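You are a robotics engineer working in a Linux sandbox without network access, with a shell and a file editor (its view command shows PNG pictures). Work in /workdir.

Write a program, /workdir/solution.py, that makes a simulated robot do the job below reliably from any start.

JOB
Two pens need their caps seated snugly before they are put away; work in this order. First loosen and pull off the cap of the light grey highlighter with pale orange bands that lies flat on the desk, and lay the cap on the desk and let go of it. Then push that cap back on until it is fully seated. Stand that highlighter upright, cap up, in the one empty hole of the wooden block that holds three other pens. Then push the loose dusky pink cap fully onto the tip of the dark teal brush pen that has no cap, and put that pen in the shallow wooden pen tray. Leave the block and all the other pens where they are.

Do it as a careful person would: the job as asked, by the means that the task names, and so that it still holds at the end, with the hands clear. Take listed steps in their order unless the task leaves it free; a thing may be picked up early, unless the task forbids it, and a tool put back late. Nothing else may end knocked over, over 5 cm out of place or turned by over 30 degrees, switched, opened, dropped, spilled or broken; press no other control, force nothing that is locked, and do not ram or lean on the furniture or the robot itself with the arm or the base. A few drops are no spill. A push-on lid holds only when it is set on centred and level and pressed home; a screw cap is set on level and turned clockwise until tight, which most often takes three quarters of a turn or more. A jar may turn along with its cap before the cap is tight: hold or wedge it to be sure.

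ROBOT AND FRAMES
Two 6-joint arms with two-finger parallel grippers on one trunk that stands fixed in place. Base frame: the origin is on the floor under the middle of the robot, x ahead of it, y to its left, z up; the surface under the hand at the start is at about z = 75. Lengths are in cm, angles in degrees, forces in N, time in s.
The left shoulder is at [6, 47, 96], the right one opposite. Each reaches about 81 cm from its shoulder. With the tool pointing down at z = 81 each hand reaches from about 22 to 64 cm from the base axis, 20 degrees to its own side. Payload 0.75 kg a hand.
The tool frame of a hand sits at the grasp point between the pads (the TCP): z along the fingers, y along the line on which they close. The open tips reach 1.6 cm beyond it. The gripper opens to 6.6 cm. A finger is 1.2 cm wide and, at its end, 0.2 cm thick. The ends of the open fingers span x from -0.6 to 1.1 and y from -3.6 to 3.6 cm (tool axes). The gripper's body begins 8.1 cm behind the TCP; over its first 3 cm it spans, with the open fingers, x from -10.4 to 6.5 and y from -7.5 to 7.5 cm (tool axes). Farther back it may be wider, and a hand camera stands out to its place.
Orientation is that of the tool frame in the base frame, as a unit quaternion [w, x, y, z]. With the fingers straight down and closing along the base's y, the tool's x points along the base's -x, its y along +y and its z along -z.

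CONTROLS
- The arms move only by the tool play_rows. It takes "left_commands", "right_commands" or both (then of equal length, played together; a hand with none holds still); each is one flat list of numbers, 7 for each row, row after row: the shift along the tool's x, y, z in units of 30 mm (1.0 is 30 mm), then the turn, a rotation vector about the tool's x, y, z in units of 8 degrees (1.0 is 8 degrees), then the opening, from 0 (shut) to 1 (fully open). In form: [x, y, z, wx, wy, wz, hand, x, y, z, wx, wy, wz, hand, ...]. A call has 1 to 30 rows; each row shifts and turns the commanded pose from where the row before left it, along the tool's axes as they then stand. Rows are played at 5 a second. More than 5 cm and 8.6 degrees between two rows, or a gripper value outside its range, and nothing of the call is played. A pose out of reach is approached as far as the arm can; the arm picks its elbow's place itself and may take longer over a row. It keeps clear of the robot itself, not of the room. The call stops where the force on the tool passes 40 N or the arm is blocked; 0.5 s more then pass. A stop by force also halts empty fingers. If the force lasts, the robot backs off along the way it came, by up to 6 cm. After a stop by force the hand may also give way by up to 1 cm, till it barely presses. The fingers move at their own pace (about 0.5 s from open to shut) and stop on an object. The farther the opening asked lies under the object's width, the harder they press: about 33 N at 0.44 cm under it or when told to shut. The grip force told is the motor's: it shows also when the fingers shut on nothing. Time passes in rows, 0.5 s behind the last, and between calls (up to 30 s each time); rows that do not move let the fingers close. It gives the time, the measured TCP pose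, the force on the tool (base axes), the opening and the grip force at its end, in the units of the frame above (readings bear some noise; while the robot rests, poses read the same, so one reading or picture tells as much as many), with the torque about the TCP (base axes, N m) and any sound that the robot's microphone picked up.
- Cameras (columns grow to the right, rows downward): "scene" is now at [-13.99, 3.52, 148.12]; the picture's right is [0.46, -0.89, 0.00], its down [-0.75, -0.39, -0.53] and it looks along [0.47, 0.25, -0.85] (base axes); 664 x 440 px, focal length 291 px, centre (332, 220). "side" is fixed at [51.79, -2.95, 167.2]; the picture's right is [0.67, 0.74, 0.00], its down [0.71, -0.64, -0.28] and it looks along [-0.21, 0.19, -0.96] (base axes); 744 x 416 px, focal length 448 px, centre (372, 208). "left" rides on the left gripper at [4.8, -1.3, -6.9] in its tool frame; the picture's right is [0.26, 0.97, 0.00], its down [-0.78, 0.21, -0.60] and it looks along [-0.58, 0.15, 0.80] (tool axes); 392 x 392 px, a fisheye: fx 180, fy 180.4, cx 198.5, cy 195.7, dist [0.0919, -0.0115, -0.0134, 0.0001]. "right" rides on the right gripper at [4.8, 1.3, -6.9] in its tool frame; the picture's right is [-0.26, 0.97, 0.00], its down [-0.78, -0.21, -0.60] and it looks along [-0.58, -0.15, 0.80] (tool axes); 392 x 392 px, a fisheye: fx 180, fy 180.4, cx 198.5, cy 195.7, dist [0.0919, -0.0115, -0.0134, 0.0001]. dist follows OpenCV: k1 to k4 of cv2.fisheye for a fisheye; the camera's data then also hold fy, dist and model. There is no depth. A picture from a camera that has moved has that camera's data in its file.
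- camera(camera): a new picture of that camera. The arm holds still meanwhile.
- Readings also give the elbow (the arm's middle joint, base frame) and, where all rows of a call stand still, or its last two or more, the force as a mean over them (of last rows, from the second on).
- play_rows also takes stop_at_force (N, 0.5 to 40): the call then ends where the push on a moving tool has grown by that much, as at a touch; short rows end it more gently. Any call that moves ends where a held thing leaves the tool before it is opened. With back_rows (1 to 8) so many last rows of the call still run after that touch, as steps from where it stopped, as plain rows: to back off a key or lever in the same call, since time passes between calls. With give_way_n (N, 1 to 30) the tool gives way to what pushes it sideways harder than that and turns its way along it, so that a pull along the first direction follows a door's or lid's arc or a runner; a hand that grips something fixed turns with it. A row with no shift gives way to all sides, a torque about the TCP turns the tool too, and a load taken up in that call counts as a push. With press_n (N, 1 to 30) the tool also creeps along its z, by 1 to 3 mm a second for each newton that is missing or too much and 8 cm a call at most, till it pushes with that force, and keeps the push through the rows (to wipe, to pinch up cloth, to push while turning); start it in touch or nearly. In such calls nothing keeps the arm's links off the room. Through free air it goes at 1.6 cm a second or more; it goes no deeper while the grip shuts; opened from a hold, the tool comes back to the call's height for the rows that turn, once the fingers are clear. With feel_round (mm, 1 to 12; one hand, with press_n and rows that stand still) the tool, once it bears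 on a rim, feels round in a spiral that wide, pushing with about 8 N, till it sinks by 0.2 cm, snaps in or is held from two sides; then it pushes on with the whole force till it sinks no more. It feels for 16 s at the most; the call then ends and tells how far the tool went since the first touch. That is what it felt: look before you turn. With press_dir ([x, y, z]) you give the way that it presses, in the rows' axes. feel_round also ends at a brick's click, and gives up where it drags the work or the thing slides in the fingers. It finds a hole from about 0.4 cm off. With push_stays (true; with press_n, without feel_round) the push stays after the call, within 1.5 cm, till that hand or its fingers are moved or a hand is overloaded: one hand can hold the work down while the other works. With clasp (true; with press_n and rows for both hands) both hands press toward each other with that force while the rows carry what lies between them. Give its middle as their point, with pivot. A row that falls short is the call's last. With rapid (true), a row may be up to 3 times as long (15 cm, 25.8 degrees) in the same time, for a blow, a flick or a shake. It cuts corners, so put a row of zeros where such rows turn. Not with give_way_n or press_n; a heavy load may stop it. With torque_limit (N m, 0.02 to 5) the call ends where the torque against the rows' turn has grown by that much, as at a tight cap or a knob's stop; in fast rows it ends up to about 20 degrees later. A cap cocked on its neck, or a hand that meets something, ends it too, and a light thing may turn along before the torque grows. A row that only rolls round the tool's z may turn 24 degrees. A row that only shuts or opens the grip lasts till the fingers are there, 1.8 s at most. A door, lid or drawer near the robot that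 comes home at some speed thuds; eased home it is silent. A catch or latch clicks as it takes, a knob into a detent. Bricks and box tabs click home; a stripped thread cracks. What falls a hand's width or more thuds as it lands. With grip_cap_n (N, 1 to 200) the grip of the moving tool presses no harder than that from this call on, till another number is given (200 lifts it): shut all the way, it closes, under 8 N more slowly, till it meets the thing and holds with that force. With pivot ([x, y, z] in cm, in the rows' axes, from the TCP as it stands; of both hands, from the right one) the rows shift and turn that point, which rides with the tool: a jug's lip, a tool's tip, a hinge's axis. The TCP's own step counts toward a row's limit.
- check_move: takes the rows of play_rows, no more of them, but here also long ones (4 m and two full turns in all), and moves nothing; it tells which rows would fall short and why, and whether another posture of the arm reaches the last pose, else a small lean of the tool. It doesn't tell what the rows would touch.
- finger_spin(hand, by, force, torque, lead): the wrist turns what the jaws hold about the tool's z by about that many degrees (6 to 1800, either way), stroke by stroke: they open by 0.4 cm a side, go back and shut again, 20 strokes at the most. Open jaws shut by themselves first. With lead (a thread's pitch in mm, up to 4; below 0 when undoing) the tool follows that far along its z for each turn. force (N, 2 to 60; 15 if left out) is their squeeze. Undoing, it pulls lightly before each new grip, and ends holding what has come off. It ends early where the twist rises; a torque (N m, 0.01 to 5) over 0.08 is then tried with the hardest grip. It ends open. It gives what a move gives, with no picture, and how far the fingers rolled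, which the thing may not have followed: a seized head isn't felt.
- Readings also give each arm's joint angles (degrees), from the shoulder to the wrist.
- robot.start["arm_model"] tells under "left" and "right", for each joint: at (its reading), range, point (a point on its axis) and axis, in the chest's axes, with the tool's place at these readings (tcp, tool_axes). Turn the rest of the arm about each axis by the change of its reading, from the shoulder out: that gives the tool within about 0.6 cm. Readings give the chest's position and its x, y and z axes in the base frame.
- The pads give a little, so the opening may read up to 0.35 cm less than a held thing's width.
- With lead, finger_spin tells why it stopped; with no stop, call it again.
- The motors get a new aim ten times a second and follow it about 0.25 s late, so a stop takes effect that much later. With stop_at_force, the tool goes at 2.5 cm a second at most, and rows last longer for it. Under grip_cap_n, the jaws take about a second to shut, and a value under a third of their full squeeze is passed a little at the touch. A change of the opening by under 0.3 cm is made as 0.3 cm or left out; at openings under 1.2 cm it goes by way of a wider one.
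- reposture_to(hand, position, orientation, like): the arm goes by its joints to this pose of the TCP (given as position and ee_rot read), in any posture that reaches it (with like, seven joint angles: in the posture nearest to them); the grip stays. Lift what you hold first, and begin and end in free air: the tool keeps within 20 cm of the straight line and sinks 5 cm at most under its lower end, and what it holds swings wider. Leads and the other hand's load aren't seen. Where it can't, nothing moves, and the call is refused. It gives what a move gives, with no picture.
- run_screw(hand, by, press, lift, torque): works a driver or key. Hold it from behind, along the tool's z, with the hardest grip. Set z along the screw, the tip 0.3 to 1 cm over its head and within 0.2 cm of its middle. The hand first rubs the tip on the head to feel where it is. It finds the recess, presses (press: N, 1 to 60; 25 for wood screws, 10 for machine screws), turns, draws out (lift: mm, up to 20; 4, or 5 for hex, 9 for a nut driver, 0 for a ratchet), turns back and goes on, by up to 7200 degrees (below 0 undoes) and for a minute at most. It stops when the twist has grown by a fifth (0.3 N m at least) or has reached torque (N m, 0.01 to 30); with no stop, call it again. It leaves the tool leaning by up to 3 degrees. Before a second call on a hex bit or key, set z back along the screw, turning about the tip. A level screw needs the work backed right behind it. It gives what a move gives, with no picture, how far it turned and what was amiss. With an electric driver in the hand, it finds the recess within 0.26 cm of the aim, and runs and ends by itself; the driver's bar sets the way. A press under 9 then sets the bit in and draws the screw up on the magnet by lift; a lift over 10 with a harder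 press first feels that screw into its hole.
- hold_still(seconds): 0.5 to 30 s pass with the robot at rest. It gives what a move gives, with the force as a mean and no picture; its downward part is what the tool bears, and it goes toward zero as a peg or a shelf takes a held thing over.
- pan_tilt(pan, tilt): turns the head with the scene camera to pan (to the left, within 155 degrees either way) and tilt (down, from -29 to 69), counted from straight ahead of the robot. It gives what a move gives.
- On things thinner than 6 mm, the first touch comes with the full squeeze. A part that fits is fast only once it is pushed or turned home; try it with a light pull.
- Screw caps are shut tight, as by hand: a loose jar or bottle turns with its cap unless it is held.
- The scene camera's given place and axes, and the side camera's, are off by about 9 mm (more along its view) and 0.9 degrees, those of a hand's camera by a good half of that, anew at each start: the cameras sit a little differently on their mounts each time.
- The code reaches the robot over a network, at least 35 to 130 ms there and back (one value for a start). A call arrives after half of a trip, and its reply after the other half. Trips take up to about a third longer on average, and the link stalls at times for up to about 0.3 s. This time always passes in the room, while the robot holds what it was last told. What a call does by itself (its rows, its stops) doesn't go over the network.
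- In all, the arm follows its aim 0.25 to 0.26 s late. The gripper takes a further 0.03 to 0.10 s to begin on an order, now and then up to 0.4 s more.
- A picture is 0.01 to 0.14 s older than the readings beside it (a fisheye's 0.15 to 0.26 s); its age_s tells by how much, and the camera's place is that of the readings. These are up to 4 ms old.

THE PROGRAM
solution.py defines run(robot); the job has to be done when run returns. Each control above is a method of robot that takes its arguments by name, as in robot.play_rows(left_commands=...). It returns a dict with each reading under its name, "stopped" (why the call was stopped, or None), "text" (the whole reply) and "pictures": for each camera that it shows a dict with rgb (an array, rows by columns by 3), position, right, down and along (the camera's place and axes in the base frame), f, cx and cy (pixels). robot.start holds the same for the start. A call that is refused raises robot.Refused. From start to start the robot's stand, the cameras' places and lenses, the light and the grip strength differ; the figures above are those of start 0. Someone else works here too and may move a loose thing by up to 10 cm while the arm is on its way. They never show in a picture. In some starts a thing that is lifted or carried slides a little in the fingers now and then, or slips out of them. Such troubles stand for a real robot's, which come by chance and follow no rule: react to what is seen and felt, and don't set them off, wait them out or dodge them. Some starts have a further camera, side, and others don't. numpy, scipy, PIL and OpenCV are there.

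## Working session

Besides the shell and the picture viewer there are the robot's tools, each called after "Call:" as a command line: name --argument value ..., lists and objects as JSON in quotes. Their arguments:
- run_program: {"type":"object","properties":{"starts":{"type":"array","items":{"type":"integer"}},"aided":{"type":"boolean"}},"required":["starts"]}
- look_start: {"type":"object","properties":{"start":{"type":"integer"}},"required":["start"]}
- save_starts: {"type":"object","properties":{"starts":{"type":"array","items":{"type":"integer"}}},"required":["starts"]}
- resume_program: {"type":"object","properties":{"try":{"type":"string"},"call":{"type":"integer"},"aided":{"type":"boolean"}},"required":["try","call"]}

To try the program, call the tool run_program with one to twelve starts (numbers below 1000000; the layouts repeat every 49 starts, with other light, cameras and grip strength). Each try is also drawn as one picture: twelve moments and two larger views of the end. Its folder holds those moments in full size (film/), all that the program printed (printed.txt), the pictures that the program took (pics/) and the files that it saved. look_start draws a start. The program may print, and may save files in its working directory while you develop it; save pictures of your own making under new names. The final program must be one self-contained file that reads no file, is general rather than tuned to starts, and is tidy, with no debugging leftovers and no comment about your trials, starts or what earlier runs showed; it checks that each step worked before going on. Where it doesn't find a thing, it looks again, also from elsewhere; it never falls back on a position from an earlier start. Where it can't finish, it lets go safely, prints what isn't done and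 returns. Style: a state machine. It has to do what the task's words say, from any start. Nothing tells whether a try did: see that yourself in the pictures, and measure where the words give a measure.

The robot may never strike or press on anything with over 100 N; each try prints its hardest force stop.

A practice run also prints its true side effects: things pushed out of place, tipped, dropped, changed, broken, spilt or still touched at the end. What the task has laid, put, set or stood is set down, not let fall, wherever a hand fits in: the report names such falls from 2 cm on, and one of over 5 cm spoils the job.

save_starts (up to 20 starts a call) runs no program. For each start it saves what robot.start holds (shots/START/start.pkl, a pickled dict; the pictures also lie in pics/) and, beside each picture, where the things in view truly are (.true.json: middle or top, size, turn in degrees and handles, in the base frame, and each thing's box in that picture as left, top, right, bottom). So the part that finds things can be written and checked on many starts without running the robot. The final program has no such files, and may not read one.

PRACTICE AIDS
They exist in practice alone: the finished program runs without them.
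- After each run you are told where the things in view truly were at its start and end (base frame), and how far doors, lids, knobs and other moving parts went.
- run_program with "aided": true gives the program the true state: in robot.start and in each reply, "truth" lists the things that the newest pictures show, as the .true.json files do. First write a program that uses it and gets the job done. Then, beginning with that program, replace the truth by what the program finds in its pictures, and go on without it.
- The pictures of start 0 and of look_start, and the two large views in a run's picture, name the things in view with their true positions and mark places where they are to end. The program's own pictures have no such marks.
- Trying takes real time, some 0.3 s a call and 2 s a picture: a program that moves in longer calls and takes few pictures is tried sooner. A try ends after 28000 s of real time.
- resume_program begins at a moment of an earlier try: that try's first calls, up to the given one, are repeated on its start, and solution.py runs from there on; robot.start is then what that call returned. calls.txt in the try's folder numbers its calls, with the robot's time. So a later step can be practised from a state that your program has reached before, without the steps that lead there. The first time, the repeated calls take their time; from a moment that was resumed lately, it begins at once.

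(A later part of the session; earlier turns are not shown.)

```bash
cd /workdir/runs; ls 042_start6174/film; grep -n -B6 "TROUBLE 431" 042_start6174/log.txt | cut -c1-240; sed -n '/^ *42[0-9]\b/p;/^ *43[0-1]\b/p' 042_start6174/calls.txt | cut -c1-200; head -5 042_start6174/calls.txt | cut -c1-200; grep -n "travel 20[0-9]" 042_start1234/log.txt | cut -c1-200
```

```text
00_0s.png
01_42s.png
02_70s.png
03_111s.png
04_160s.png
05_205s.png
06_290s.png
07_363s.png
08_491s.png
09_670s.png
10_748s.png
11_863s.png
604-  place [27.4  -9.23 75.55] hd 120.0 el 0.0
605-   travel 425 r to [ 29.15 -12.25  79.12] err [-0.82 -0.91 -1.48] margin 28 [ 41.  28. 114.  45.  43.  66.]
606-   move 426 r err [-0.88 -0.72 -0.78] 1.8deg at [ 28.27 -12.97  76.07]
607-   move 427 r err [-0.86 -0.71 -0.34] 1.7deg at [ 28.29 -12.96  76.06]
608-   move 428 r err [-0.81 -0.7   0.11] 1.5deg at [ 28.34 -12.95  76.06]
609-  !! 429 play_rows stopped in row 8 (right hand): the force on the tool passed its limit at 40 N (the readings are from after the stop); the commanded pose is now the measured one []
610:  TROUBLE 431 a move ended early: stopped in row 8 (right hand): the force on the tool passed its limit at 40 N (the readings are from after the stop); the commanded pose is now the measured one
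420 738.1 s play_rows
421 740.9 s play_rows
422 747.5 s play_rows
423 754.1 s play_rows
424 756.5 s play_rows
425 760.2 s play_rows
426 762.8 s play_rows
427 765.1 s play_rows
428 767.5 s play_rows
429 769.6 s play_rows
430 770.4 s reposture_to
431 771.2 s reposture_to
1 3.0 s play_rows
2 3.0 s camera
3 9.8 s play_rows
4 11.4 s play_rows
5 11.5 s camera
267:   travel 200 r to [ 39.78 -14.51  83.55] err [ 0.04 -0.26  0.39] margin 40 [31. 30. 93. 32. 61. 74.]
```

```bash
cd /workdir/dev; cat p_geom.py | sed -n 1,195p
```

```text
"""Caps a highlighter and a brush pen, and puts them away.

The head camera finds the things. All fine work is done by sight of the hand cameras, which fit the outlines of the
things to their pictures. The state machine is the class Job, at the end.
"""
from collections import Counter, namedtuple
from contextlib import suppress
from itertools import product

import cv2
import numpy as np
from scipy import ndimage
from scipy.spatial.transform import Rotation

SIDES = ("left", "right")
EX, EY, UP = np.eye(3)
PINCH = np.array([0.35, 0.0, 1.15])  # where a rod's axis passes between the fingertips, in the tool's frame
rad = np.radians


def norm(v):
    return float(np.linalg.norm(v))


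def unit(v):
    v = np.asarray(v, float)
    return v / (np.linalg.norm(v, axis=-1, keepdims=True) + 1e-12)


def across(v, axis):
    """The part of v that is square to the unit vector axis."""
    return v - axis * (v @ axis)


def heading(degrees):
    return np.array([np.cos(rad(degrees)), np.sin(rad(degrees)), 0.0])


def angle_between(a, b):
    return float(np.degrees(np.arccos(np.clip(unit(a) @ unit(b), -1, 1))))


def rotation(vector):
    return cv2.Rodrigues(np.asarray(vector, float))[0]


def rotation_vector(matrix):
    return Rotation.from_matrix(matrix).as_rotvec()


def turning(a, b):
    """The smallest rotation that takes direction a to direction b."""
    return rotation(unit(np.cross(a, b)) * rad(angle_between(a, b)))


class Pose:
    """A place p and an orientation R."""

    def __init__(self, p, R):
        self.p, self.R = np.array(p, float), np.array(R, float)

    def __mul__(self, other):
        return Pose(self.point(other.p), self.R @ other.R)

    def inverse(self):
        return Pose(-self.R.T @ self.p, self.R.T)

    def point(self, local):
        return np.asarray(local, float) @ self.R.T + self.p

    def local(self, point):
        return (np.asarray(point, float) - self.p) @ self.R

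    def shifted(self, by):
        return Pose(self.p + by, self.R)

    def turned(self, by, about):
        return Pose(about + by @ (self.p - about), by @ self.R)

    def towards(self, other, share):
        turn = rotation_vector(self.R.T @ other.R)
        return Pose(self.p + share * (other.p - self.p), self.R @ rotation(share * turn))

    def gap(self, other):
        """Distance in cm and in degrees."""
        return norm(other.p - self.p), np.degrees(norm(rotation_vector(self.R.T @ other.R)))


HERE = Pose(np.zeros(3), np.eye(3))


class Chain:
    """Kinematics of one arm, in the base frame."""

    WEIGHTS = np.array([1, 1, 1, 20, 20, 20.0])

    def __init__(self, start, side):
        model = start["arm_model"][side]
        chest = Pose(start["chest position"], np.array(start["chest axes"], float).T)
        self.used = [i for i, axis in enumerate(model["axis"]) if norm(axis) > 0.5]
        self.at = rad(np.array(model["at"])[self.used])
        self.limits = rad(np.array(model["range"])[self.used])
        self.points = chest.point(np.array(model["point"])[self.used])
        self.axes = unit(np.array(model["axis"])[self.used] @ chest.R.T)
        axes = Rotation.from_matrix(np.array(model["tool_axes"]).T).as_matrix()
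        self.tool = chest * Pose(model["tcp"], axes)

    def links(self, q):
        """The tool's pose, and a point on and the axis of every joint."""
        R, t, points, axes = np.eye(3), np.zeros(3), [], []
        for axis, point, turn in zip(self.axes, self.points, q - self.at):
            points.append(R @ point + t)
            axes.append(R @ axis)
            step = rotation(axis * turn)
            t, R = t + R @ (point - step @ point), R @ step
        return Pose(t, R) * self.tool, np.array(points), np.array(axes)

    def pose(self, q):
        return self.links(q)[0]

    def jacobian(self, q):
        pose, points, axes = self.links(q)
        return pose, np.vstack([np.cross(axes, pose.p - points).T, axes.T])

    def solve(self, goal, q):
        """Joint angles for a pose, iterated from q, and what is left of the error."""
        q = np.array(q, float)
        for _ in range(40):
            pose, J = self.jacobian(q)
            error = np.r_[goal.p - pose.p, rotation_vector(goal.R @ pose.R.T)] * self.WEIGHTS
            if norm(error) < 1e-3:
                break
            J = J * self.WEIGHTS[:, None]
            step = np.linalg.solve(J.T @ J + np.eye(6) * min(4.0, error @ error + 1e-3), J.T @ error)
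            q += step * min(1.0, 0.5 / np.abs(step).max())
        return q, norm(error)

    def posture(self, goal):
        """The elbow-up, wrist-down joint angles for a pose, or None where it is out of reach."""
        shoulder, wrist = self.points[1], goal.point(self.tool.local(self.points[4]))
        out, was = wrist - shoulder, self.points[4] - shoulder
        if norm(out) > norm(self.points[2] - shoulder) + norm(self.points[4] - self.points[2]):
            return None
        swing = np.arctan2(np.cross(was, out)[2], was[:2] @ out[:2]) * self.axes[0][2]
        q = np.array([self.at[0] + swing, rad(30), rad(70), 0.0, rad(60), 0.0])
        turn = self.pose(q).R.T @ goal.R
        q[5] = np.arctan2(turn[1, 0] - turn[0, 1], turn[0, 0] + turn[1, 1]) * np.sign(self.axes[5] @ self.tool.R[:, 2])
        q, error = self.solve(goal, q)
        if q[4] < 0:
            q, error = self.solve(goal, q * [1, 1, 1, 1, -1, 1] + [0, 0, 0, np.pi, 0, np.pi])
        return (q + np.pi) % (2 * np.pi) - np.pi if error < 0.05 else None

    def margin(self, q):
        """Degrees that the tool can turn before a joint is at its limit, the elbow stretched or the wrist straight."""
        if q is None:
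            return -90.0
        to_limits = np.minimum(q - self.limits[:, 0], self.limits[:, 1] - q)
        to_limits[[3, 5]] *= abs(np.sin(q[4]))
        return float(np.degrees(min(*to_limits, q[2] - rad(22), q[4] - rad(15))))

    def allowed(self, q):
        return np.clip(q, self.limits[:, 0] + rad(2.5), self.limits[:, 1] - rad(2.5))


def grasp_frame(axis, approach, lean):
    """Tool axes for holding a rod whose axis points to the camera's side, that end leading by lean degrees."""
    approach = unit(across(np.asarray(approach, float), axis))
    z = np.cos(rad(lean)) * approach + np.sin(rad(lean)) * axis
    x = np.cos(rad(lean)) * axis - np.sin(rad(lean)) * approach
    return np.column_stack([x, np.cross(z, x), z])


def camera_pose(picture):
    axes = np.array([picture["right"], picture["down"], picture["along"]], float).T
    return Pose(picture["position"], Rotation.from_matrix(axes).as_matrix())


def level(place, degrees):
    """A pose that is only turned about the vertical."""
    return Pose(place, rotation(UP * rad(degrees)))


def upright(pose, up):
    """The same rod, with its z axis rolled towards a direction."""
    x = pose.R[:, 0]
    z = unit(across(up, x))
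    return Pose(pose.p, np.column_stack([x, np.cross(z, x), z]))


def rolled(pose, degrees):
    return pose * Pose(np.zeros(3), rotation(EX * rad(degrees)))


def slid(pose, by):
    return pose.shifted(by * pose.R[:, 0])
```

View /workdir/runs/042_start6174/film/10_748s.png

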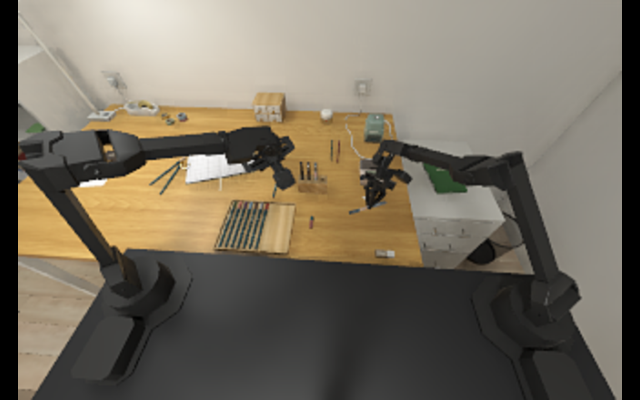

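```bash
cd /workdir/runs; python - <<'E'
import pickle, numpy as np
np.set_printoptions(precision=2, suppress=True, linewidth=200)
R=pickle.load(open('042_start6174/rec.pkl','rb'))
for r in R:
    if 415<=r['n']<=440:
        print(r['n'], r['side'], len(r['aims']), 'aim', np.degrees(r['aims'][-1]), 'q1', np.degrees(r['q1']), 'd', np.degrees(r['q1']-r['aims'][-1]), 'band', np.degrees(r['band'].mean(0)))
R=pickle.load(open('042_start1234/rec.pkl','rb'))
for r in R:
    if 199<=r['n']<=214:
        print(r['n'], r['side'], len(r['aims']), 'aim', np.degrees(r['aims'][-1]), 'q1', np.degrees(r['q1']), 'd', np.degrees(r['q1']-r['aims'][-1]), 'band', np.degrees(r['band'].mean(0)))
E
```

```text
415 left 6 aim [  73.92   48.62   70.9   -66.74   50.22 -138.52] q1 [  73.91   50.42   70.8   -66.14   50.38 -138.86] d [-0.01  1.8  -0.1   0.6   0.15 -0.34] band [-0.06 -1.55 -0.46 -0.1   0.1  -0.3 ]
416 left 11 aim [  72.5    50.07   70.74  -67.94   48.72 -137.71] q1 [  72.41   51.68   70.91  -67.63   48.51 -137.57] d [-0.09  1.61  0.17  0.31 -0.21  0.14] band [-0.03 -1.64 -0.29 -0.27  0.01 -0.08]
417 left 6 aim [  72.54   50.07   70.78  -67.95   48.79 -137.73] q1 [  72.41   51.71   70.9   -67.27   48.72 -138.03] d [-0.13  1.64  0.12  0.68 -0.07 -0.3 ] band [ 0.01 -1.63 -0.26 -0.28  0.08 -0.1 ]
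418 left 4 aim [  72.54   50.07   70.78  -67.95   48.79 -137.73] q1 [  72.43   51.65   70.98  -67.57   48.68 -137.56] d [-0.11  1.58  0.2   0.38 -0.1   0.17] band [ 0.05 -1.63 -0.16 -0.42  0.08  0.04]
420 left 4 aim [  72.54   50.07   70.78  -67.95   48.79 -137.73] q1 [  72.44   51.68   70.99  -67.68   48.51 -137.46] d [-0.1   1.61  0.21  0.27 -0.28  0.27] band [ 0.05 -1.63 -0.16 -0.42  0.08  0.04]
421 left 11 aim [  76.3    43.13   78.28  -67.41   51.37 -135.29] q1 [  76.28   44.71   78.46  -67.22   51.25 -135.15] d [-0.03  1.59  0.19  0.18 -0.12  0.14] band [ 0.05 -1.63 -0.16 -0.42  0.08  0.04]
424 left 43 aim [ 11.79 -20.78 122.13  -0.41  78.15  11.75] q1 [ 11.8  -19.97 122.53  -0.39  77.8   11.75] d [ 0.01  0.81  0.4   0.01 -0.34 -0.01] band [ 0.05 -1.54 -0.16 -0.42  0.08  0.04]
425 right 15 aim [ 41.65  26.46 113.84  44.99  43.27  66.37] q1 [ 41.46  28.21 114.14  45.3   43.28  66.06] d [-0.18  1.75  0.3   0.31  0.   -0.31] band [ 0.02 -0.87  0.87 -0.21 -0.2   0.24]
426 right 10 aim [ 41.71  29.86 113.86  47.69  40.99  62.7 ] q1 [ 41.81  30.49 114.33  47.72  40.93  62.79] d [ 0.1   0.63  0.47  0.03 -0.07  0.09] band [ 0.08 -0.21  0.87 -0.24 -0.13  0.26]
427 right 9 aim [ 41.71  30.55 113.82  48.25  40.56  61.96] q1 [ 41.72  30.56 114.31  47.96  40.99  62.4 ] d [ 0.01  0.01  0.49 -0.29  0.44  0.45] band [ 0.08 -0.21  0.87 -0.24 -0.13  0.26]
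428 right 9 aim [ 41.71  31.25 113.77  48.82  40.13  61.21] q1 [ 41.55  30.68 114.25  48.37  41.15  61.64] d [-0.16 -0.57  0.48 -0.45  1.02  0.43] band [ 0.08 -0.21  0.87 -0.24 -0.13  0.26]
431 right 9 aim [ 41.71  31.95 113.71  49.4   39.71  60.45] q1 [ 41.46  30.6  114.53  48.97  40.98  61.28] d [-0.25 -1.35  0.82 -0.43  1.27  0.83] band [ 0.08 -0.21  0.87 -0.24 -0.13  0.26]
433 right 8 aim [ 41.71  26.46 113.84  44.96  43.34  66.39] q1 [ 41.58  28.49 114.17  45.08  42.96  66.13] d [-0.13  2.03  0.34  0.12 -0.38 -0.26] band [ 0.08 -0.21  0.87 -0.24 -0.13  0.26]
434 right 10 aim [ 41.73  30.24 113.84  48.05  40.93  62.29] q1 [ 41.74  30.63 114.22  48.18  41.04  62.25] d [ 0.01  0.38  0.38  0.13  0.11 -0.03] band [ 0.1  -0.21  0.87 -0.2   0.05  0.26]
435 right 9 aim [ 41.73  30.94 113.8   48.61  40.5   61.54] q1 [ 41.6   30.7  114.35  48.91  40.91  61.04] d [-0.13 -0.24  0.55  0.3   0.41 -0.5 ] band [ 0.1  -0.21  0.87 -0.2   0.05  0.26]
438 right 9 aim [ 41.73  31.64 113.74  49.19  40.08  60.78] q1 [ 41.54  30.75 114.33  49.05  40.98  61.03] d [-0.19 -0.89  0.59 -0.14  0.9   0.25] band [ 0.1  -0.21  0.87 -0.2   0.05  0.26]
440 right 8 aim [ 41.73  26.46 113.84  45.    43.52  66.39] q1 [ 41.65  28.36 114.31  44.65  43.46  66.57] d [-0.08  1.9   0.48 -0.35 -0.06  0.18] band [ 0.1  -0.21  0.87 -0.2   0.05  0.26]
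200 right 18 aim [31.04 30.17 92.45 33.67 60.79 72.68] q1 [31.1  30.46 92.59 32.15 60.82 73.52] d [ 0.06  0.29  0.13 -1.52  0.03  0.83] band [-0.22 -0.02 -0.11  0.9   0.48 -0.73]
202 right 4 aim [31.04 30.17 92.45 33.67 60.79 72.68] q1 [31.08 30.53 92.48 32.47 60.91 73.18] d [ 0.04  0.36  0.03 -1.2   0.12  0.5 ] band [-0.17 -0.88 -0.11  1.12  0.3  -0.77]
203 right 11 aim [30.9  33.44 97.9  37.38 54.15 68.46] q1 [30.93 34.32 97.82 36.2  53.97 69.09] d [ 0.03  0.88 -0.07 -1.18 -0.18  0.64] band [-0.17 -0.88 -0.11  1.12  0.3  -0.77]
205 right 4 aim [30.9  33.44 97.9  37.38 54.15 68.46] q1 [31.04 34.27 97.78 35.68 53.87 69.49] d [ 0.14  0.84 -0.12 -1.7  -0.28  1.03] band [-0.12 -0.84 -0.05  1.14  0.26 -0.72]
206 right 11 aim [31.09 36.3  97.69 38.7  52.06 66.32] q1 [31.06 37.33 97.08 37.03 52.1  67.48] d [-0.04  1.03 -0.61 -1.67  0.04  1.16] band [-0.12 -0.84 -0.05  1.14  0.26 -0.72]
207 right 7 aim [31.15 36.24 97.89 38.88 51.95 66.17] q1 [31.09 37.21 97.61 37.32 51.87 67.06] d [-0.06  0.97 -0.28 -1.56 -0.08  0.89] band [-0.06 -0.91  0.14  1.32  0.15 -0.88]
209 right 6 aim [31.44 36.53 97.72 38.59 51.66 66.39] q1 [31.43 37.18 97.7  37.15 51.41 67.34] d [-0.01  0.65 -0.02 -1.44 -0.24  0.95] band [-0.02 -0.92  0.18  1.41  0.13 -0.88]
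210 right 10 aim [31.46 38.14 97.56 39.27 50.61 65.29] q1 [31.36 38.47 97.56 37.93 50.43 66.1 ] d [-0.09  0.32 -0.01 -1.35 -0.18  0.81] band [-0.01 -0.78  0.13  1.42  0.17 -0.91]
211 right 2 aim [31.35 38.7  98.17 38.8  50.26 65.2 ] q1 [31.3  38.49 97.53 38.   50.58 65.92] d [-0.05 -0.21 -0.64 -0.8   0.32  0.73] band [-0.01 -0.78  0.13  1.42  0.17 -0.91]
214 right 4 aim [31.35 38.7  98.17 38.8  50.26 65.2 ] q1 [31.35 38.27 97.95 38.7  51.18 65.62] d [ 0.   -0.43 -0.21 -0.1   0.92  0.42] band [-0.01 -0.78  0.13  1.42  0.17 -0.91]
```

```bash
cd /workdir/runs; ls 042_start1234 | grep -v look_ | head; python - <<'E'
import pickle, numpy as np
np.set_printoptions(precision=2, suppress=True, linewidth=200)
R=pickle.load(open('042_start1234/rec.pkl','rb'))
k=0
for r in R:
    if r['side']=='right' and r['n']<=260:
        print(r['n'], len(r['aims']), 'q1', np.degrees(r['q1']).round(0), 'd', np.degrees(r['q1']-r['aims'][-1]), 'band', np.degrees(r['band'].mean(0)), r['path'] and r['path'][1])
E
```

```text
calls.txt
film
film.png
log.txt
looks
pics
printed.txt
rec.pkl
solution.py
3 14 q1 [ 12. -20. 123.  -1.  78.  12.] d [-0.15 -0.1   0.48 -0.66 -0.4   0.33] band [ 0.   -0.25  0.    0.    0.    0.  ] True
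7 4 q1 [ 12. -20. 123.  -1.  78.  12.] d [ 0.04 -0.25  0.77 -0.66 -0.53  0.41] band [ 0.05  0.27  0.    0.23  0.14 -0.12] None
9 30 q1 [  46.   53.   52.  -18.   50. -124.] d [-0.15  1.36 -0.13 -1.27  0.43  0.25] band [ 0.05  0.27  0.    0.23  0.14 -0.12] True
11 4 q1 [  45.   53.   52.  -18.   50. -124.] d [-0.16  1.3   0.02 -1.25  0.09  0.3 ] band [ 0.09 -1.06  0.    0.51 -0.06 -0.16] None
12 11 q1 [  47.   56.   57.  -24.   45. -115.] d [-0.19  1.68 -0.15 -1.2   0.33  0.25] band [ 0.09 -1.06  0.    0.51 -0.06 -0.16] True
13 8 q1 [  47.   56.   57.  -24.   45. -115.] d [-0.18  1.74  0.38 -1.56 -0.07  0.55] band [ 0.12 -1.23  0.05  0.75 -0.15 -0.19] True
15 4 q1 [  47.   56.   57.  -23.   45. -115.] d [-0.23  1.7   0.43 -1.13 -0.09  0.13] band [ 0.15 -1.44 -0.08  1.03 -0.08 -0.32] None
16 11 q1 [  47.   58.   55.  -23.   44. -115.] d [-0.06  1.65  0.11 -1.24  0.23  0.19] band [ 0.15 -1.44 -0.08  1.03 -0.08 -0.32] True
17 6 q1 [  47.   58.   55.  -24.   43. -114.] d [-0.14  1.34  0.39 -1.48 -0.17  0.57] band [ 0.12 -1.51 -0.09  1.11 -0.13 -0.27] True
19 6 q1 [  47.   59.   55.  -23.   44. -115.] d [-0.15  1.38  0.49 -1.24 -0.09  0.44] band [ 0.13 -1.46 -0.09  1.24 -0.02 -0.38] True
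20 6 q1 [  47.   59.   54.  -23.   44. -115.] d [-0.15  1.73  0.17 -1.39  0.15  0.62] band [ 0.14 -1.44 -0.21  1.24  0.02 -0.4 ] True
21 8 q1 [  47.   59.   54.  -24.   43. -114.] d [-0.08  0.65  0.89 -1.8   0.04  0.85] band [ 0.14 -1.53 -0.2   1.29 -0.04 -0.48] False
22 2 q1 [  47.   59.   54.  -24.   43. -115.] d [-0.16 -0.02 -0.42 -1.74 -0.61  0.16] band [ 0.14 -1.53 -0.2   1.29 -0.04 -0.48] None
23 4 q1 [  47.   59.   55.  -24.   44. -115.] d [-0.47 -0.19  0.04 -1.65 -0.31 -0.11] band [ 0.14 -1.53 -0.2   1.29 -0.04 -0.48] None
24 11 q1 [  47.   55.   55.  -22.   48. -118.] d [-0.09  2.07  0.05 -1.06  0.18  0.19] band [ 0.14 -1.52 -0.2   1.29 -0.04 -0.48] False
29 59 q1 [ 25.  33.  93.  40.  72. 103.] d [-0.07  0.99  0.51 -0.99 -0.69  0.28] band [ 0.14 -1.53 -0.2   1.29 -0.04 -0.48] True
52 2 q1 [ 25.  33.  94.  41.  72. 103.] d [ 0.25  1.02  0.22 -0.7  -0.48  0.29] band [ 0.12 -1.04 -0.29  1.18  0.21 -0.41] None
53 2 q1 [ 25.  33.  94.  41.  72. 103.] d [ 0.43  0.98  0.26 -0.45 -0.65  0.2 ] band [ 0.12 -1.04 -0.29  1.18  0.21 -0.41] None
54 2 q1 [ 25.  33.  94.  41.  72. 103.] d [ 0.62  0.95  0.24 -0.27 -0.68  0.21] band [ 0.12 -1.04 -0.29  1.18  0.21 -0.41] None
55 2 q1 [ 25.  33.  94.  41.  72. 103.] d [ 0.8   0.94  0.16 -0.11 -0.7   0.24] band [ 0.12 -1.04 -0.29  1.18  0.21 -0.41] None
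56 2 q1 [ 24.  32.  94.  40.  72. 103.] d [ 0.06  0.84  0.14 -0.79 -0.8   0.44] band [ 0.12 -1.04 -0.29  1.18  0.21 -0.41] None
57 2 q1 [ 24.  32.  94.  40.  72. 103.] d [ 0.04  0.8   0.12 -0.66 -0.82  0.18] band [ 0.12 -1.04 -0.29  1.18  0.21 -0.41] None
58 9 q1 [ 25.  33.  93.  41.  72. 103.] d [-0.08  0.98  0.05 -1.1  -0.42  0.7 ] band [ 0.12 -1.04 -0.29  1.18  0.21 -0.41] False
61 8 q1 [20. 31. 97. 40. 73. 99.] d [ 0.14  1.36 -0.14 -0.63 -0.61  0.21] band [ 0.12 -1.05 -0.29  1.18  0.21 -0.41] True
93 9 q1 [16. 23. 98. 37. 80. 99.] d [ 0.27  1.05  0.14 -0.59 -0.76  0.3 ] band [ 0.02 -0.99 -0.29  0.99  0.35 -0.34] True
98 10 q1 [19. 35. 90. 36. 77. 99.] d [-0.06  0.24 -0.24 -0.98  0.18  0.63] band [-0.08 -0.94 -0.29  0.85  0.49 -0.32] True
101 11 q1 [ 21.  30.  96.  36.  74. 104.] d [ 0.01  0.96 -0.2  -0.8  -0.34  0.36] band [-0.03 -1.1  -0.29  0.89  0.26 -0.43] True
102 7 q1 [ 21.  30.  96.  36.  74. 104.] d [ 0.04  0.91 -0.08 -1.01 -0.17  0.63] band [-0.03 -1.   -0.14  0.86  0.29 -0.41] True
103 6 q1 [ 21.  30.  96.  36.  73. 104.] d [ 0.01  0.85  0.38 -0.9  -0.65  0.48] band [-0.03 -0.97 -0.08  0.91  0.25 -0.49] True
108 8 q1 [ 22.  28.  98.  36.  72. 105.] d [-0.08  0.82  0.17 -0.87 -0.55  0.05] band [-0.02 -0.93 -0.17  0.91  0.39 -0.48] True
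109 6 q1 [ 22.  28.  98.  36.  73. 105.] d [-0.1   0.78  0.16 -0.96 -0.26  0.4 ] band [ 0.01 -0.87 -0.17  0.89  0.44 -0.33] True
110 6 q1 [ 22.  28.  98.  36.  73. 105.] d [-0.15  1.02  0.01 -0.87 -0.15  0.52] band [ 0.04 -0.85 -0.17  0.92  0.38 -0.36] True
113 9 q1 [ 24.  28.  96.  35.  73. 108.] d [ 0.04  0.67 -0.07 -1.16 -0.06  0.5 ] band [ 0.08 -0.9  -0.17  0.9   0.3  -0.41] True
114 6 q1 [ 24.  29.  96.  35.  73. 108.] d [ 0.08  0.8   0.03 -0.81 -0.41  0.35] band [ 0.04 -0.85 -0.1   0.99  0.22 -0.45] True
115 6 q1 [ 24.  29.  96.  35.  73. 108.] d [ 0.07  0.85  0.15 -1.1  -0.27  0.6 ] band [-0.   -0.83 -0.08  0.93  0.28 -0.41] True
118 7 q1 [ 22.  28.  98.  37.  72. 106.] d [ 0.18  0.61 -0.01 -0.95 -0.48  0.52] band [-0.03 -0.84 -0.1   0.99  0.28 -0.48] True
119 6 q1 [ 22.  28.  98.  36.  73. 106.] d [ 0.03  0.56  0.2  -1.15 -0.16  0.55] band [-0.08 -0.76 -0.07  0.97  0.35 -0.49] True
120 6 q1 [ 22.  28.  98.  37.  72. 106.] d [ 0.11  0.84 -0.16 -0.83 -0.43  0.39] band [-0.06 -0.64 -0.11  1.04  0.29 -0.51] True
123 7 q1 [ 22.  28.  98.  36.  73. 106.] d [ 0.21  0.68 -0.25 -0.95 -0.21  0.53] band [-0.08 -0.7  -0.03  0.96  0.34 -0.47] True
124 6 q1 [ 22.  28.  98.  36.  72. 106.] d [ 0.17  0.63  0.03 -0.96 -0.33  0.49] band [-0.12 -0.69  0.06  0.96  0.29 -0.49] True
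127 8 q1 [ 23.  28.  97.  36.  72. 107.] d [-0.14  0.88 -0.13 -0.94 -0.37  0.48] band [-0.14 -0.69  0.03  0.96  0.31 -0.49] True
128 6 q1 [ 23.  28.  97.  36.  72. 107.] d [-0.1   0.8  -0.08 -0.99 -0.27  0.52] band [-0.04 -0.76  0.06  0.95  0.33 -0.49] True
129 6 q1 [ 23.  28.  97.  36.  72. 107.] d [ 0.15  0.55 -0.04 -1.   -0.41  0.5 ] band [ 0.01 -0.77  0.07  0.96  0.31 -0.5 ] True
132 9 q1 [ 24.  28.  97.  37.  71. 108.] d [-0.03  0.71  0.13 -1.05 -0.42  0.4 ] band [-0.05 -0.77  0.07  0.98  0.34 -0.5 ] False
133 6 q1 [ 24.  29.  97.  37.  71. 108.] d [ 0.02  0.73  0.06 -1.07 -0.32  0.6 ] band [-0.05 -0.77  0.07  0.98  0.34 -0.5 ] False
136 9 q1 [ 26.  29.  95.  36.  72. 110.] d [ 0.02  0.33  0.57 -1.15 -0.64  0.78] band [-0.05 -0.77  0.07  0.98  0.34 -0.5 ] False
137 6 q1 [ 26.  29.  95.  36.  72. 110.] d [ 0.04  0.51  0.46 -1.02 -0.45  0.6 ] band [-0.05 -0.8   0.07  0.98  0.34 -0.5 ] False
138 6 q1 [ 26.  30.  95.  36.  72. 110.] d [ 0.08  0.55  0.33 -1.15 -0.45  0.64] band [-0.05 -0.8   0.07  0.98  0.34 -0.5 ] False
141 2 q1 [ 26.  30.  95.  36.  72. 110.] d [-0.62  0.81  0.12 -1.61 -0.16  0.57] band [-0.05 -0.8   0.07  0.98  0.34 -0.5 ] None
142 2 q1 [ 26.  30.  95.  36.  72. 109.] d [-0.9   0.83  0.18 -1.99 -0.02  0.4 ] band [-0.05 -0.8   0.07  0.98  0.34 -0.5 ] None
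143 2 q1 [ 26.  29.  95.  36.  72. 110.] d [-1.2   0.8   0.31 -2.42  0.01  0.45] band [-0.05 -0.8   0.07  0.98  0.34 -0.5 ] None
144 2 q1 [ 26.  29.  95.  36.  72. 109.] d [-1.56  0.82  0.39 -2.72  0.06  0.23] band [-0.05 -0.8   0.07  0.98  0.34 -0.5 ] None
145 2 q1 [ 26.  29.  95.  36.  72. 110.] d [-1.76  0.76  0.53 -3.13  0.02  0.44] band [-0.05 -0.8   0.07  0.98  0.34 -0.5 ] None
146 2 q1 [ 26.  29.  95.  36.  72. 109.] d [-2.18  0.86  0.52 -3.58  0.3   0.29] band [-0.05 -0.8   0.07  0.98  0.34 -0.5 ] None
147 2 q1 [ 26.  29.  95.  36.  72. 109.] d [ 0.1   0.74 -0.09 -0.9  -0.2   0.41] band [-0.05 -0.8   0.07  0.98  0.34 -0.5 ] None
150 2 q1 [ 26.  29.  95.  36.  72. 109.] d [ 0.06  0.84 -0.18 -1.05 -0.2   0.61] band [-0.05 -0.8   0.07  0.98  0.34 -0.5 ] None
153 8 q1 [ 25.  32.  94.  40.  73. 104.] d [ 0.07 -0.36  0.83 -1.02 -0.55  0.14] band [-0.05 -0.8   0.07  0.98  0.34 -0.5 ] True
182 13 q1 [32. 33. 99. 35. 53. 68.] d [-0.25  0.76  0.16 -1.09 -0.48  0.5 ] band [-0.05 -0.83  0.07  0.99  0.42 -0.37] True
183 8 q1 [32. 34. 99. 35. 52. 67.] d [-0.3   0.81  0.05 -1.3  -0.22  0.64] band [ 0.05 -0.76  0.07  1.03  0.44 -0.42] False
184 7 q1 [32. 35. 99. 36. 51. 67.] d [-0.23  0.84 -0.04 -1.17 -0.4   0.5 ] band [ 0.05 -0.76  0.07  1.03  0.44 -0.42] False
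185 7 q1 [32. 35. 99. 36. 51. 67.] d [-0.01  0.67  0.05 -1.34 -0.61  0.8 ] band [ 0.05 -0.76  0.07  1.03  0.44 -0.42] False
186 7 q1 [32. 36. 99. 36. 50. 66.] d [-0.18  0.87 -0.04 -1.18 -0.27  0.46] band [ 0.05 -0.76  0.07  1.03  0.44 -0.42] False
187 7 q1 [32. 37. 99. 36. 50. 66.] d [-0.21  0.92  0.01 -1.38 -0.13  0.95] band [ 0.05 -0.76  0.07  1.03  0.44 -0.42] False
188 7 q1 [32. 37. 99. 37. 50. 65.] d [-0.16  0.93 -0.17 -1.25 -0.22  0.51] band [ 0.05 -0.76  0.07  1.03  0.44 -0.42] False
189 7 q1 [32. 38. 99. 37. 49. 65.] d [-0.12  0.41  0.   -1.24 -0.23  0.89] band [ 0.05 -0.77  0.07  1.03  0.44 -0.42] False
190 8 q1 [32. 38. 99. 38. 49. 65.] d [-0.24 -0.04 -0.06 -0.95  0.18  1.  ] band [ 0.05 -0.76  0.07  1.03  0.44 -0.42] False
191 1 q1 [32. 38. 99. 38. 49. 65.] d [-0.02  0.75 -0.07 -1.03 -0.46  0.55] band [ 0.05 -0.76  0.07  1.03  0.44 -0.42] None
192 4 q1 [32. 38. 99. 37. 49. 65.] d [-0.02  0.75 -0.1  -1.25 -0.44  0.62] band [ 0.05 -0.76  0.07  1.03  0.44 -0.42] None
193 11 q1 [32. 34. 99. 35. 52. 68.] d [-0.06  1.11 -0.04 -1.09 -0.66  0.51] band [ 0.05 -0.77  0.07  1.03  0.44 -0.42] False
194 4 q1 [32. 34. 99. 35. 52. 68.] d [-0.07  1.14 -0.09 -1.21 -0.56  0.61] band [ 0.05 -0.77  0.07  1.03  0.44 -0.42] None
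195 11 q1 [32. 31. 99. 34. 55. 71.] d [-0.06  0.91  0.32 -1.09 -0.56  0.62] band [ 0.05 -0.77  0.07  1.03  0.44 -0.42] True
197 17 q1 [ 13. -20. 122.   0.  78.  12.] d [ 0.83  0.57 -0.18 -0.63 -0.49  1.17] band [ 0.06 -0.8  -0.11  1.05  0.48 -0.49] True
200 18 q1 [31. 30. 93. 32. 61. 74.] d [ 0.06  0.29  0.13 -1.52  0.03  0.83] band [-0.22 -0.02 -0.11  0.9   0.48 -0.73] True
202 4 q1 [31. 31. 92. 32. 61. 73.] d [ 0.04  0.36  0.03 -1.2   0.12  0.5 ] band [-0.17 -0.88 -0.11  1.12  0.3  -0.77] None
203 11 q1 [31. 34. 98. 36. 54. 69.] d [ 0.03  0.88 -0.07 -1.18 -0.18  0.64] band [-0.17 -0.88 -0.11  1.12  0.3  -0.77] True
205 4 q1 [31. 34. 98. 36. 54. 69.] d [ 0.14  0.84 -0.12 -1.7  -0.28  1.03] band [-0.12 -0.84 -0.05  1.14  0.26 -0.72] None
206 11 q1 [31. 37. 97. 37. 52. 67.] d [-0.04  1.03 -0.61 -1.67  0.04  1.16] band [-0.12 -0.84 -0.05  1.14  0.26 -0.72] True
207 7 q1 [31. 37. 98. 37. 52. 67.] d [-0.06  0.97 -0.28 -1.56 -0.08  0.89] band [-0.06 -0.91  0.14  1.32  0.15 -0.88] True
209 6 q1 [31. 37. 98. 37. 51. 67.] d [-0.01  0.65 -0.02 -1.44 -0.24  0.95] band [-0.02 -0.92  0.18  1.41  0.13 -0.88] True
210 10 q1 [31. 38. 98. 38. 50. 66.] d [-0.09  0.32 -0.01 -1.35 -0.18  0.81] band [-0.01 -0.78  0.13  1.42  0.17 -0.91] False
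211 2 q1 [31. 38. 98. 38. 51. 66.] d [-0.05 -0.21 -0.64 -0.8   0.32  0.73] band [-0.01 -0.78  0.13  1.42  0.17 -0.91] None
214 4 q1 [31. 38. 98. 39. 51. 66.] d [ 0.   -0.43 -0.21 -0.1   0.92  0.42] band [-0.01 -0.78  0.13  1.42  0.17 -0.91] None
216 4 q1 [31. 38. 98. 38. 51. 66.] d [ 0.06  0.71 -0.01 -0.43 -0.17  0.19] band [-0.01 -0.77  0.13  1.42  0.17 -0.91] None
217 11 q1 [28. 33. 98. 36. 57. 67.] d [-0.01  1.08  0.51 -0.15 -0.23  0.09] band [-0.01 -0.78  0.13  1.42  0.17 -0.91] False
218 17 q1 [ 12. -19. 123.   1.  78.  11.] d [ 0.37  0.88  0.17 -0.08 -0.14  0.29] band [-0.01 -0.77  0.13  1.42  0.17 -0.91] True
221 4 q1 [ 12. -19. 123.   1.  78.  11.] d [ 0.31  0.77  0.27 -0.08 -0.12  0.22] band [-0.14  0.02  0.13  1.14  0.16 -0.69] None
222 18 q1 [31. 30. 94. 34. 61. 71.] d [ 0.11  0.71  0.66 -0.11 -0.13  0.1 ] band [-0.14  0.02  0.13  1.14  0.16 -0.69] True
224 4 q1 [31. 30. 94. 34. 61. 71.] d [ 0.1   0.75  0.57 -0.13 -0.08  0.12] band [-0.13 -0.82  0.13  0.86  0.15 -0.48] None
225 11 q1 [ 30.  34. 100.  38.  53.  67.] d [ 0.07  1.47  0.17 -0.04  0.03 -0.35] band [-0.13 -0.82  0.13  0.86  0.15 -0.48] True
226 8 q1 [ 30.  34. 100.  38.  53.  67.] d [-0.01  1.63  0.16  0.28 -0.13 -0.39] band [-0.11 -0.97  0.04  0.58  0.09 -0.2 ] True
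228 4 q1 [ 30.  34. 100.  37.  53.  68.] d [-0.    1.65  0.11 -0.08 -0.06 -0.17] band [-0.06 -1.23 -0.08  0.3   0.1   0.01] None
229 11 q1 [31. 37. 99. 38. 51. 66.] d [-0.09  1.36  0.32  0.16 -0.04 -0.32] band [-0.06 -1.23 -0.08  0.3   0.1   0.01] True
231 6 q1 [31. 37. 99. 38. 51. 66.] d [ 0.05  1.43  0.28  0.09 -0.14 -0.27] band [-0.01 -1.27 -0.15  0.14  0.08  0.12] True
232 6 q1 [31. 37. 99. 38. 51. 66.] d [ 0.    1.36  0.33  0.31 -0.   -0.52] band [-0.02 -1.32 -0.19  0.06  0.1   0.17] True
233 9 q1 [31. 38. 99. 38. 50. 65.] d [-0.03  0.9   0.2   0.1   0.41 -0.06] band [-0.02 -1.33 -0.29 -0.07  0.07  0.29] False
234 2 q1 [31. 38. 99. 38. 50. 66.] d [ 0.02  0.29 -0.09  0.58  0.22  0.13] band [-0.02 -1.33 -0.29 -0.07  0.07  0.29] None
237 4 q1 [31. 38. 99. 38. 51. 66.] d [-0.03  0.25  0.17  0.13  1.09  0.29] band [-0.02 -1.33 -0.29 -0.07  0.07  0.29] None
239 4 q1 [31. 38. 99. 38. 51. 66.] d [ 0.05  1.3   0.3  -0.17  0.03  0.04] band [-0.02 -1.33 -0.29 -0.07  0.07  0.29] None
240 11 q1 [28. 32. 99. 34. 57. 68.] d [-0.06  1.22  0.37  0.14 -0.08 -0.41] band [-0.02 -1.33 -0.29 -0.07  0.07  0.29] False
241 17 q1 [ 12. -20. 122.  -0.  78.  12.] d [-0.    1.07  0.18  0.   -0.24 -0.07] band [-0.02 -1.33 -0.29 -0.07  0.07  0.29] True
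244 4 q1 [ 12. -20. 122.  -0.  78.  12.] d [-0.04  0.94  0.27 -0.02 -0.31  0.01] band [-0.01 -0.55 -0.29 -0.05  0.13  0.21] None
245 19 q1 [35. 28. 94. 24. 59. 82.] d [-0.05  0.66  0.15 -0.1   0.44  0.15] band [-0.01 -0.55 -0.29 -0.05  0.13  0.21] True
247 4 q1 [35. 28. 94. 24. 59. 82.] d [-0.04  0.7   0.06 -0.21  0.44  0.12] band [ 0.01 -1.38 -0.29  0.   -0.07  0.08] None
248 11 q1 [ 35.  32. 100.  27.  51.  79.] d [-0.01  1.37  0.34 -0.07  0.11 -0.29] band [ 0.01 -1.38 -0.29  0.   -0.07  0.08] True
250 4 q1 [ 35.  32. 100.  27.  51.  79.] d [-0.03  1.37  0.29 -0.09  0.16 -0.27] band [ 0.01 -1.33 -0.3   0.03 -0.08  0.16] None
251 11 q1 [35. 34. 99. 28. 48. 78.] d [-0.07  1.19  0.16  0.23  0.03 -0.2 ] band [ 0.01 -1.33 -0.3   0.03 -0.08  0.16] True
252 6 q1 [ 35.  35. 100.  28.  48.  78.] d [-0.04  1.56  0.57  0.09  0.22 -0.22] band [ 0.03 -1.3  -0.26 -0.06 -0.07  0.17] True
254 7 q1 [35. 35. 99. 28. 47. 78.] d [ 0.03  1.34  0.18 -0.19 -0.02  0.2 ] band [ 0.03 -1.37 -0.36 -0.07 -0.12  0.19] True
255 6 q1 [ 35.  35. 100.  28.  48.  78.] d [-0.01  1.41  0.24  0.02  0.11  0.05] band [ 0.01 -1.38 -0.3   0.02 -0.07  0.05] True
256 9 q1 [ 35.  36. 100.  29.  47.  77.] d [-0.03  1.12  0.25  0.01  0.62  0.05] band [ 0.01 -1.38 -0.28  0.01 -0.09  0.02] False
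257 2 q1 [ 35.  36. 100.  29.  47.  77.] d [ 0.02  0.33 -0.17  0.32  0.17  0.12] band [ 0.01 -1.38 -0.28  0.01 -0.09  0.02] None
258 4 q1 [ 35.  36. 100.  28.  47.  77.] d [ 0.02  0.25 -0.02  0.13  0.44  0.13] band [ 0.01 -1.37 -0.28  0.01 -0.09  0.02] None
259 11 q1 [35. 30. 99. 26. 53. 80.] d [-0.09  1.46 -0.05  0.26  0.22 -0.62] band [ 0.01 -1.37 -0.28  0.01 -0.09  0.02] False
```

```bash
cd /workdir/runs; grep -n -B16 -A4 "TROUBLE 623" 042_start606060/log.txt | cut -c1-200; grep -n -B6 -A12 "TROUBLE 714" 042_start606060/log.txt | cut -c1-200;  grep -n -B6 -A12 "TROUBLE 892" 042_start1234/log.txt | cut -c1-200; grep -h "passed its limit" 0[23]*/log.txt | grep '!!' | cut -c1-70 | sort | awk '{print $6,$7,$8}' | sort | uniq -c
```

```text
885-   SEE 610 stand - highlighter match 0.6 0.80
886-   look 610 [0.84]
887-      r w 5.47 bias [-0.14  0.36 -0.39] [-0.96  1.7   0.32]
888-  recognised highlighter True [ 31.56 -11.84  75.54] hd -59.1 el 0.2 true [31.4, -10.9, 75.6] y-152.0 t90
889-  pinch highlighter right 20.0 hold at -2.00 y 0.00 deep -0.00 lean 28.0 yaw 0.0 roll 0
890-   move 612 r err [ 0.05 -0.11 -0.15] 0.4deg at [ 32.22 -12.97  78.89]
891-   SEE 613 stand r highlighter seen 0.45 0.91
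892-   look 613 [0.9]
893-      r w 4.46 bias [-0.25  0.28 -0.32] [-0.88  1.38  0.34]
894-   move 616 r err [-0.01 -0.02 -0.02] 0.2deg at [ 32.17 -12.87  76.82]
895-   SEE 617 stand r highlighter seen 0.45 0.94
896-   look 617 [0.92]
897-      r w 2.77 bias [-0.28  0.21 -0.3 ] [-0.91  1.02  0.51]
898-   move 618 r err [0.05 0.04 0.05] 0.3deg at [ 32.24 -12.8   76.59]
899-   move 619 r err [0.15 0.02 0.31] 0.3deg at [ 32.34 -12.83  75.75]
900-  !! 621 play_rows stopped in row 1 (right hand): the force on the tool passed its limit at 40 N (the readings are from after the stop); the commanded pose is now the measured one []
901:  TROUBLE 623 a move ended early: stopped in row 1 (right hand): the force on the tool passed its limit at 40 N (the readings are from after the stop); the commanded pose is now the measured one
902-== recover call 623 t 1182.9 cpu 86
903-   move 626 r err [-0.27  0.21 -0.03] 1.0deg at [ 32.67 -14.68  80.23]
904-   travel 627 r to [ 29.65 -42.    98.85] err [-0.25  0.45 -0.19] margin 47 [ 12. -20. 122.   1.  79.  12.]
905-== clear call 627 t 1194.7 cpu 86
1038-   move 711 l err [-0.02  0.02  0.11] 0.2deg at [29.02 -6.41 78.93]
1039-   move 713 l err [-0.11  0.04 -0.1 ] 0.4deg at [28.91 -6.52 81.94]
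1040-   SEE 714 cap_brush - pink_cap match 0.6 0.85
1041-   look 714 [0.85]
1042-      l w 5.47 bias [-0.01 -0.06 -0.3 ] [0.1  1.19 0.03]
1043-  recognised pink cap False [28.92 -6.28 75.64] hd -90.0 el -0.0 true [28.9, -6.4, 75.6] y-3.0 t91
1044:  TROUBLE 714 the left arm cannot reach that far
1045-   travel 716 l to [48.17 17.28 83.5 ] err [-0.14  0.04 -0.  ] margin 15 [31. 55. 44. 11. 98. 32.]
1046-   SEE 717 cap_brush - brush_pen match 0.6 0.91
1047-   look 717 [0.92]
1048-      l w 5.47 bias [ 1.11 -0.28  0.25] [ 0.31 -0.1   0.66]
1049-  recognised brush pen False [52.83 17.86 75.49] hd -177.6 el 0.1 true [54.1, 18.0, 75.5] y-90.0 t90
1050-   travel 718 l to [49.95 17.74 83.5 ] err [ 0.05  0.07 -0.34] margin 20 [31. 50. 52.  6. 86. 32.]
1051-   SEE 719 cap_brush - brush_pen match 0.6 0.90
1052-   look 719 [0.92]
1053-      l w 5.47 bias [ 0.48 -0.07 -0.05] [ 0.09 -0.27  0.22]
1054-  recognised brush pen False [53.55 18.02 75.49] hd -177.2 el 0.1 true [54.1, 18.0, 75.5] y-90.0 t90
1055-  pinch brush pen left 13.7 hold at -2.20 y 0.00 deep -0.00 lean 10.0 yaw 0.0 roll 0
1056-   move 722 l err [ 0.08 -0.02  0.09] 0.3deg at [50.73 17.86 79.08]
1256-   move 890 r err [0.05 0.26 0.51] 0.6deg at [35.84  7.53 81.17]
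1257-   SEE 891 cap_brush r pink_cap held 0.25 0.71
1258-   look 891 [0.68]
1259-      r w 1.06 bias [ 0.28 -0.54 -0.13] [ 1.66 -2.56 -0.65] hold at 3.09 y -0.04 deep 0.10 lean 18.8 yaw -0.1 true [35.9, 7.4, 80.7] y-91.0 t93
1260-  meeting [35. -8. 84.] hd -110.0 el 0.0 ups [-0.81  0.3   0.5 ] [ 0.47 -0.17  0.87]
1261-   travel 892 r to [ 35.67 -15.01  94.88] err [-0.07  0.12 -0.44] margin 33 [  54.    5.  108.  -18.   48. -115.]
1262:  TROUBLE 892 the left arm cannot reach that far
1263-   travel 896 l to [35.66 -5.97 84.03] err [-0.07  0.34 -0.35] margin 20 [  72.   40.   94.  -99.   35. -141.]
1264-   travel 899 r to [ 33.36 -16.91  86.71] err [-0.1  -0.23 -0.17] margin 45 [ 30.  20. 107.  39.  63. 124.]
1265-   SEE 901 cap_brush l brush_pen held 0.25 0.77
1266-   SEE 901 cap_brush r pink_cap held 0.25 0.60
1267-   SEE 901 cap_brush r brush_pen seen 0.25 0.59
1268-   look 901 [0.75, 0.55, 0.55]
1269-      l w 0.9 bias [ 0.39 -0.09  0.17] [ 0.06  0.57 -0.17] hold at -2.14 y -0.01 deep 0.10 lean 9.6 yaw -0.4 true [37.1, -4.0, 84.7] y-27.0 t92
1270-      r w 1.04 bias [ 0.37 -0.1   0.21] [ 0.33  0.34 -0.69] hold at 3.11 y -0.03 deep 0.11 lean 19.2 yaw -0.1 true [33.6, -16.2, 86.5] y-19.0 t90
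1271-  MISFIT [5.29 2.71 1.29 0.  ] true gap 5.32
1272-   move 903 r err [ 0.02 -0.07  0.  ] 0.4deg at [ 32.29 -15.61  84.1 ]
1273-   SEE 905 cap_brush l brush_pen held 0.25 0.77
1274-   SEE 905 cap_brush r pink_cap held 0.25 0.64
      1 row 10 (left
      1 row 11 (left
      3 row 2 (left
      1 row 6 (left
      1 row 9 (left
```

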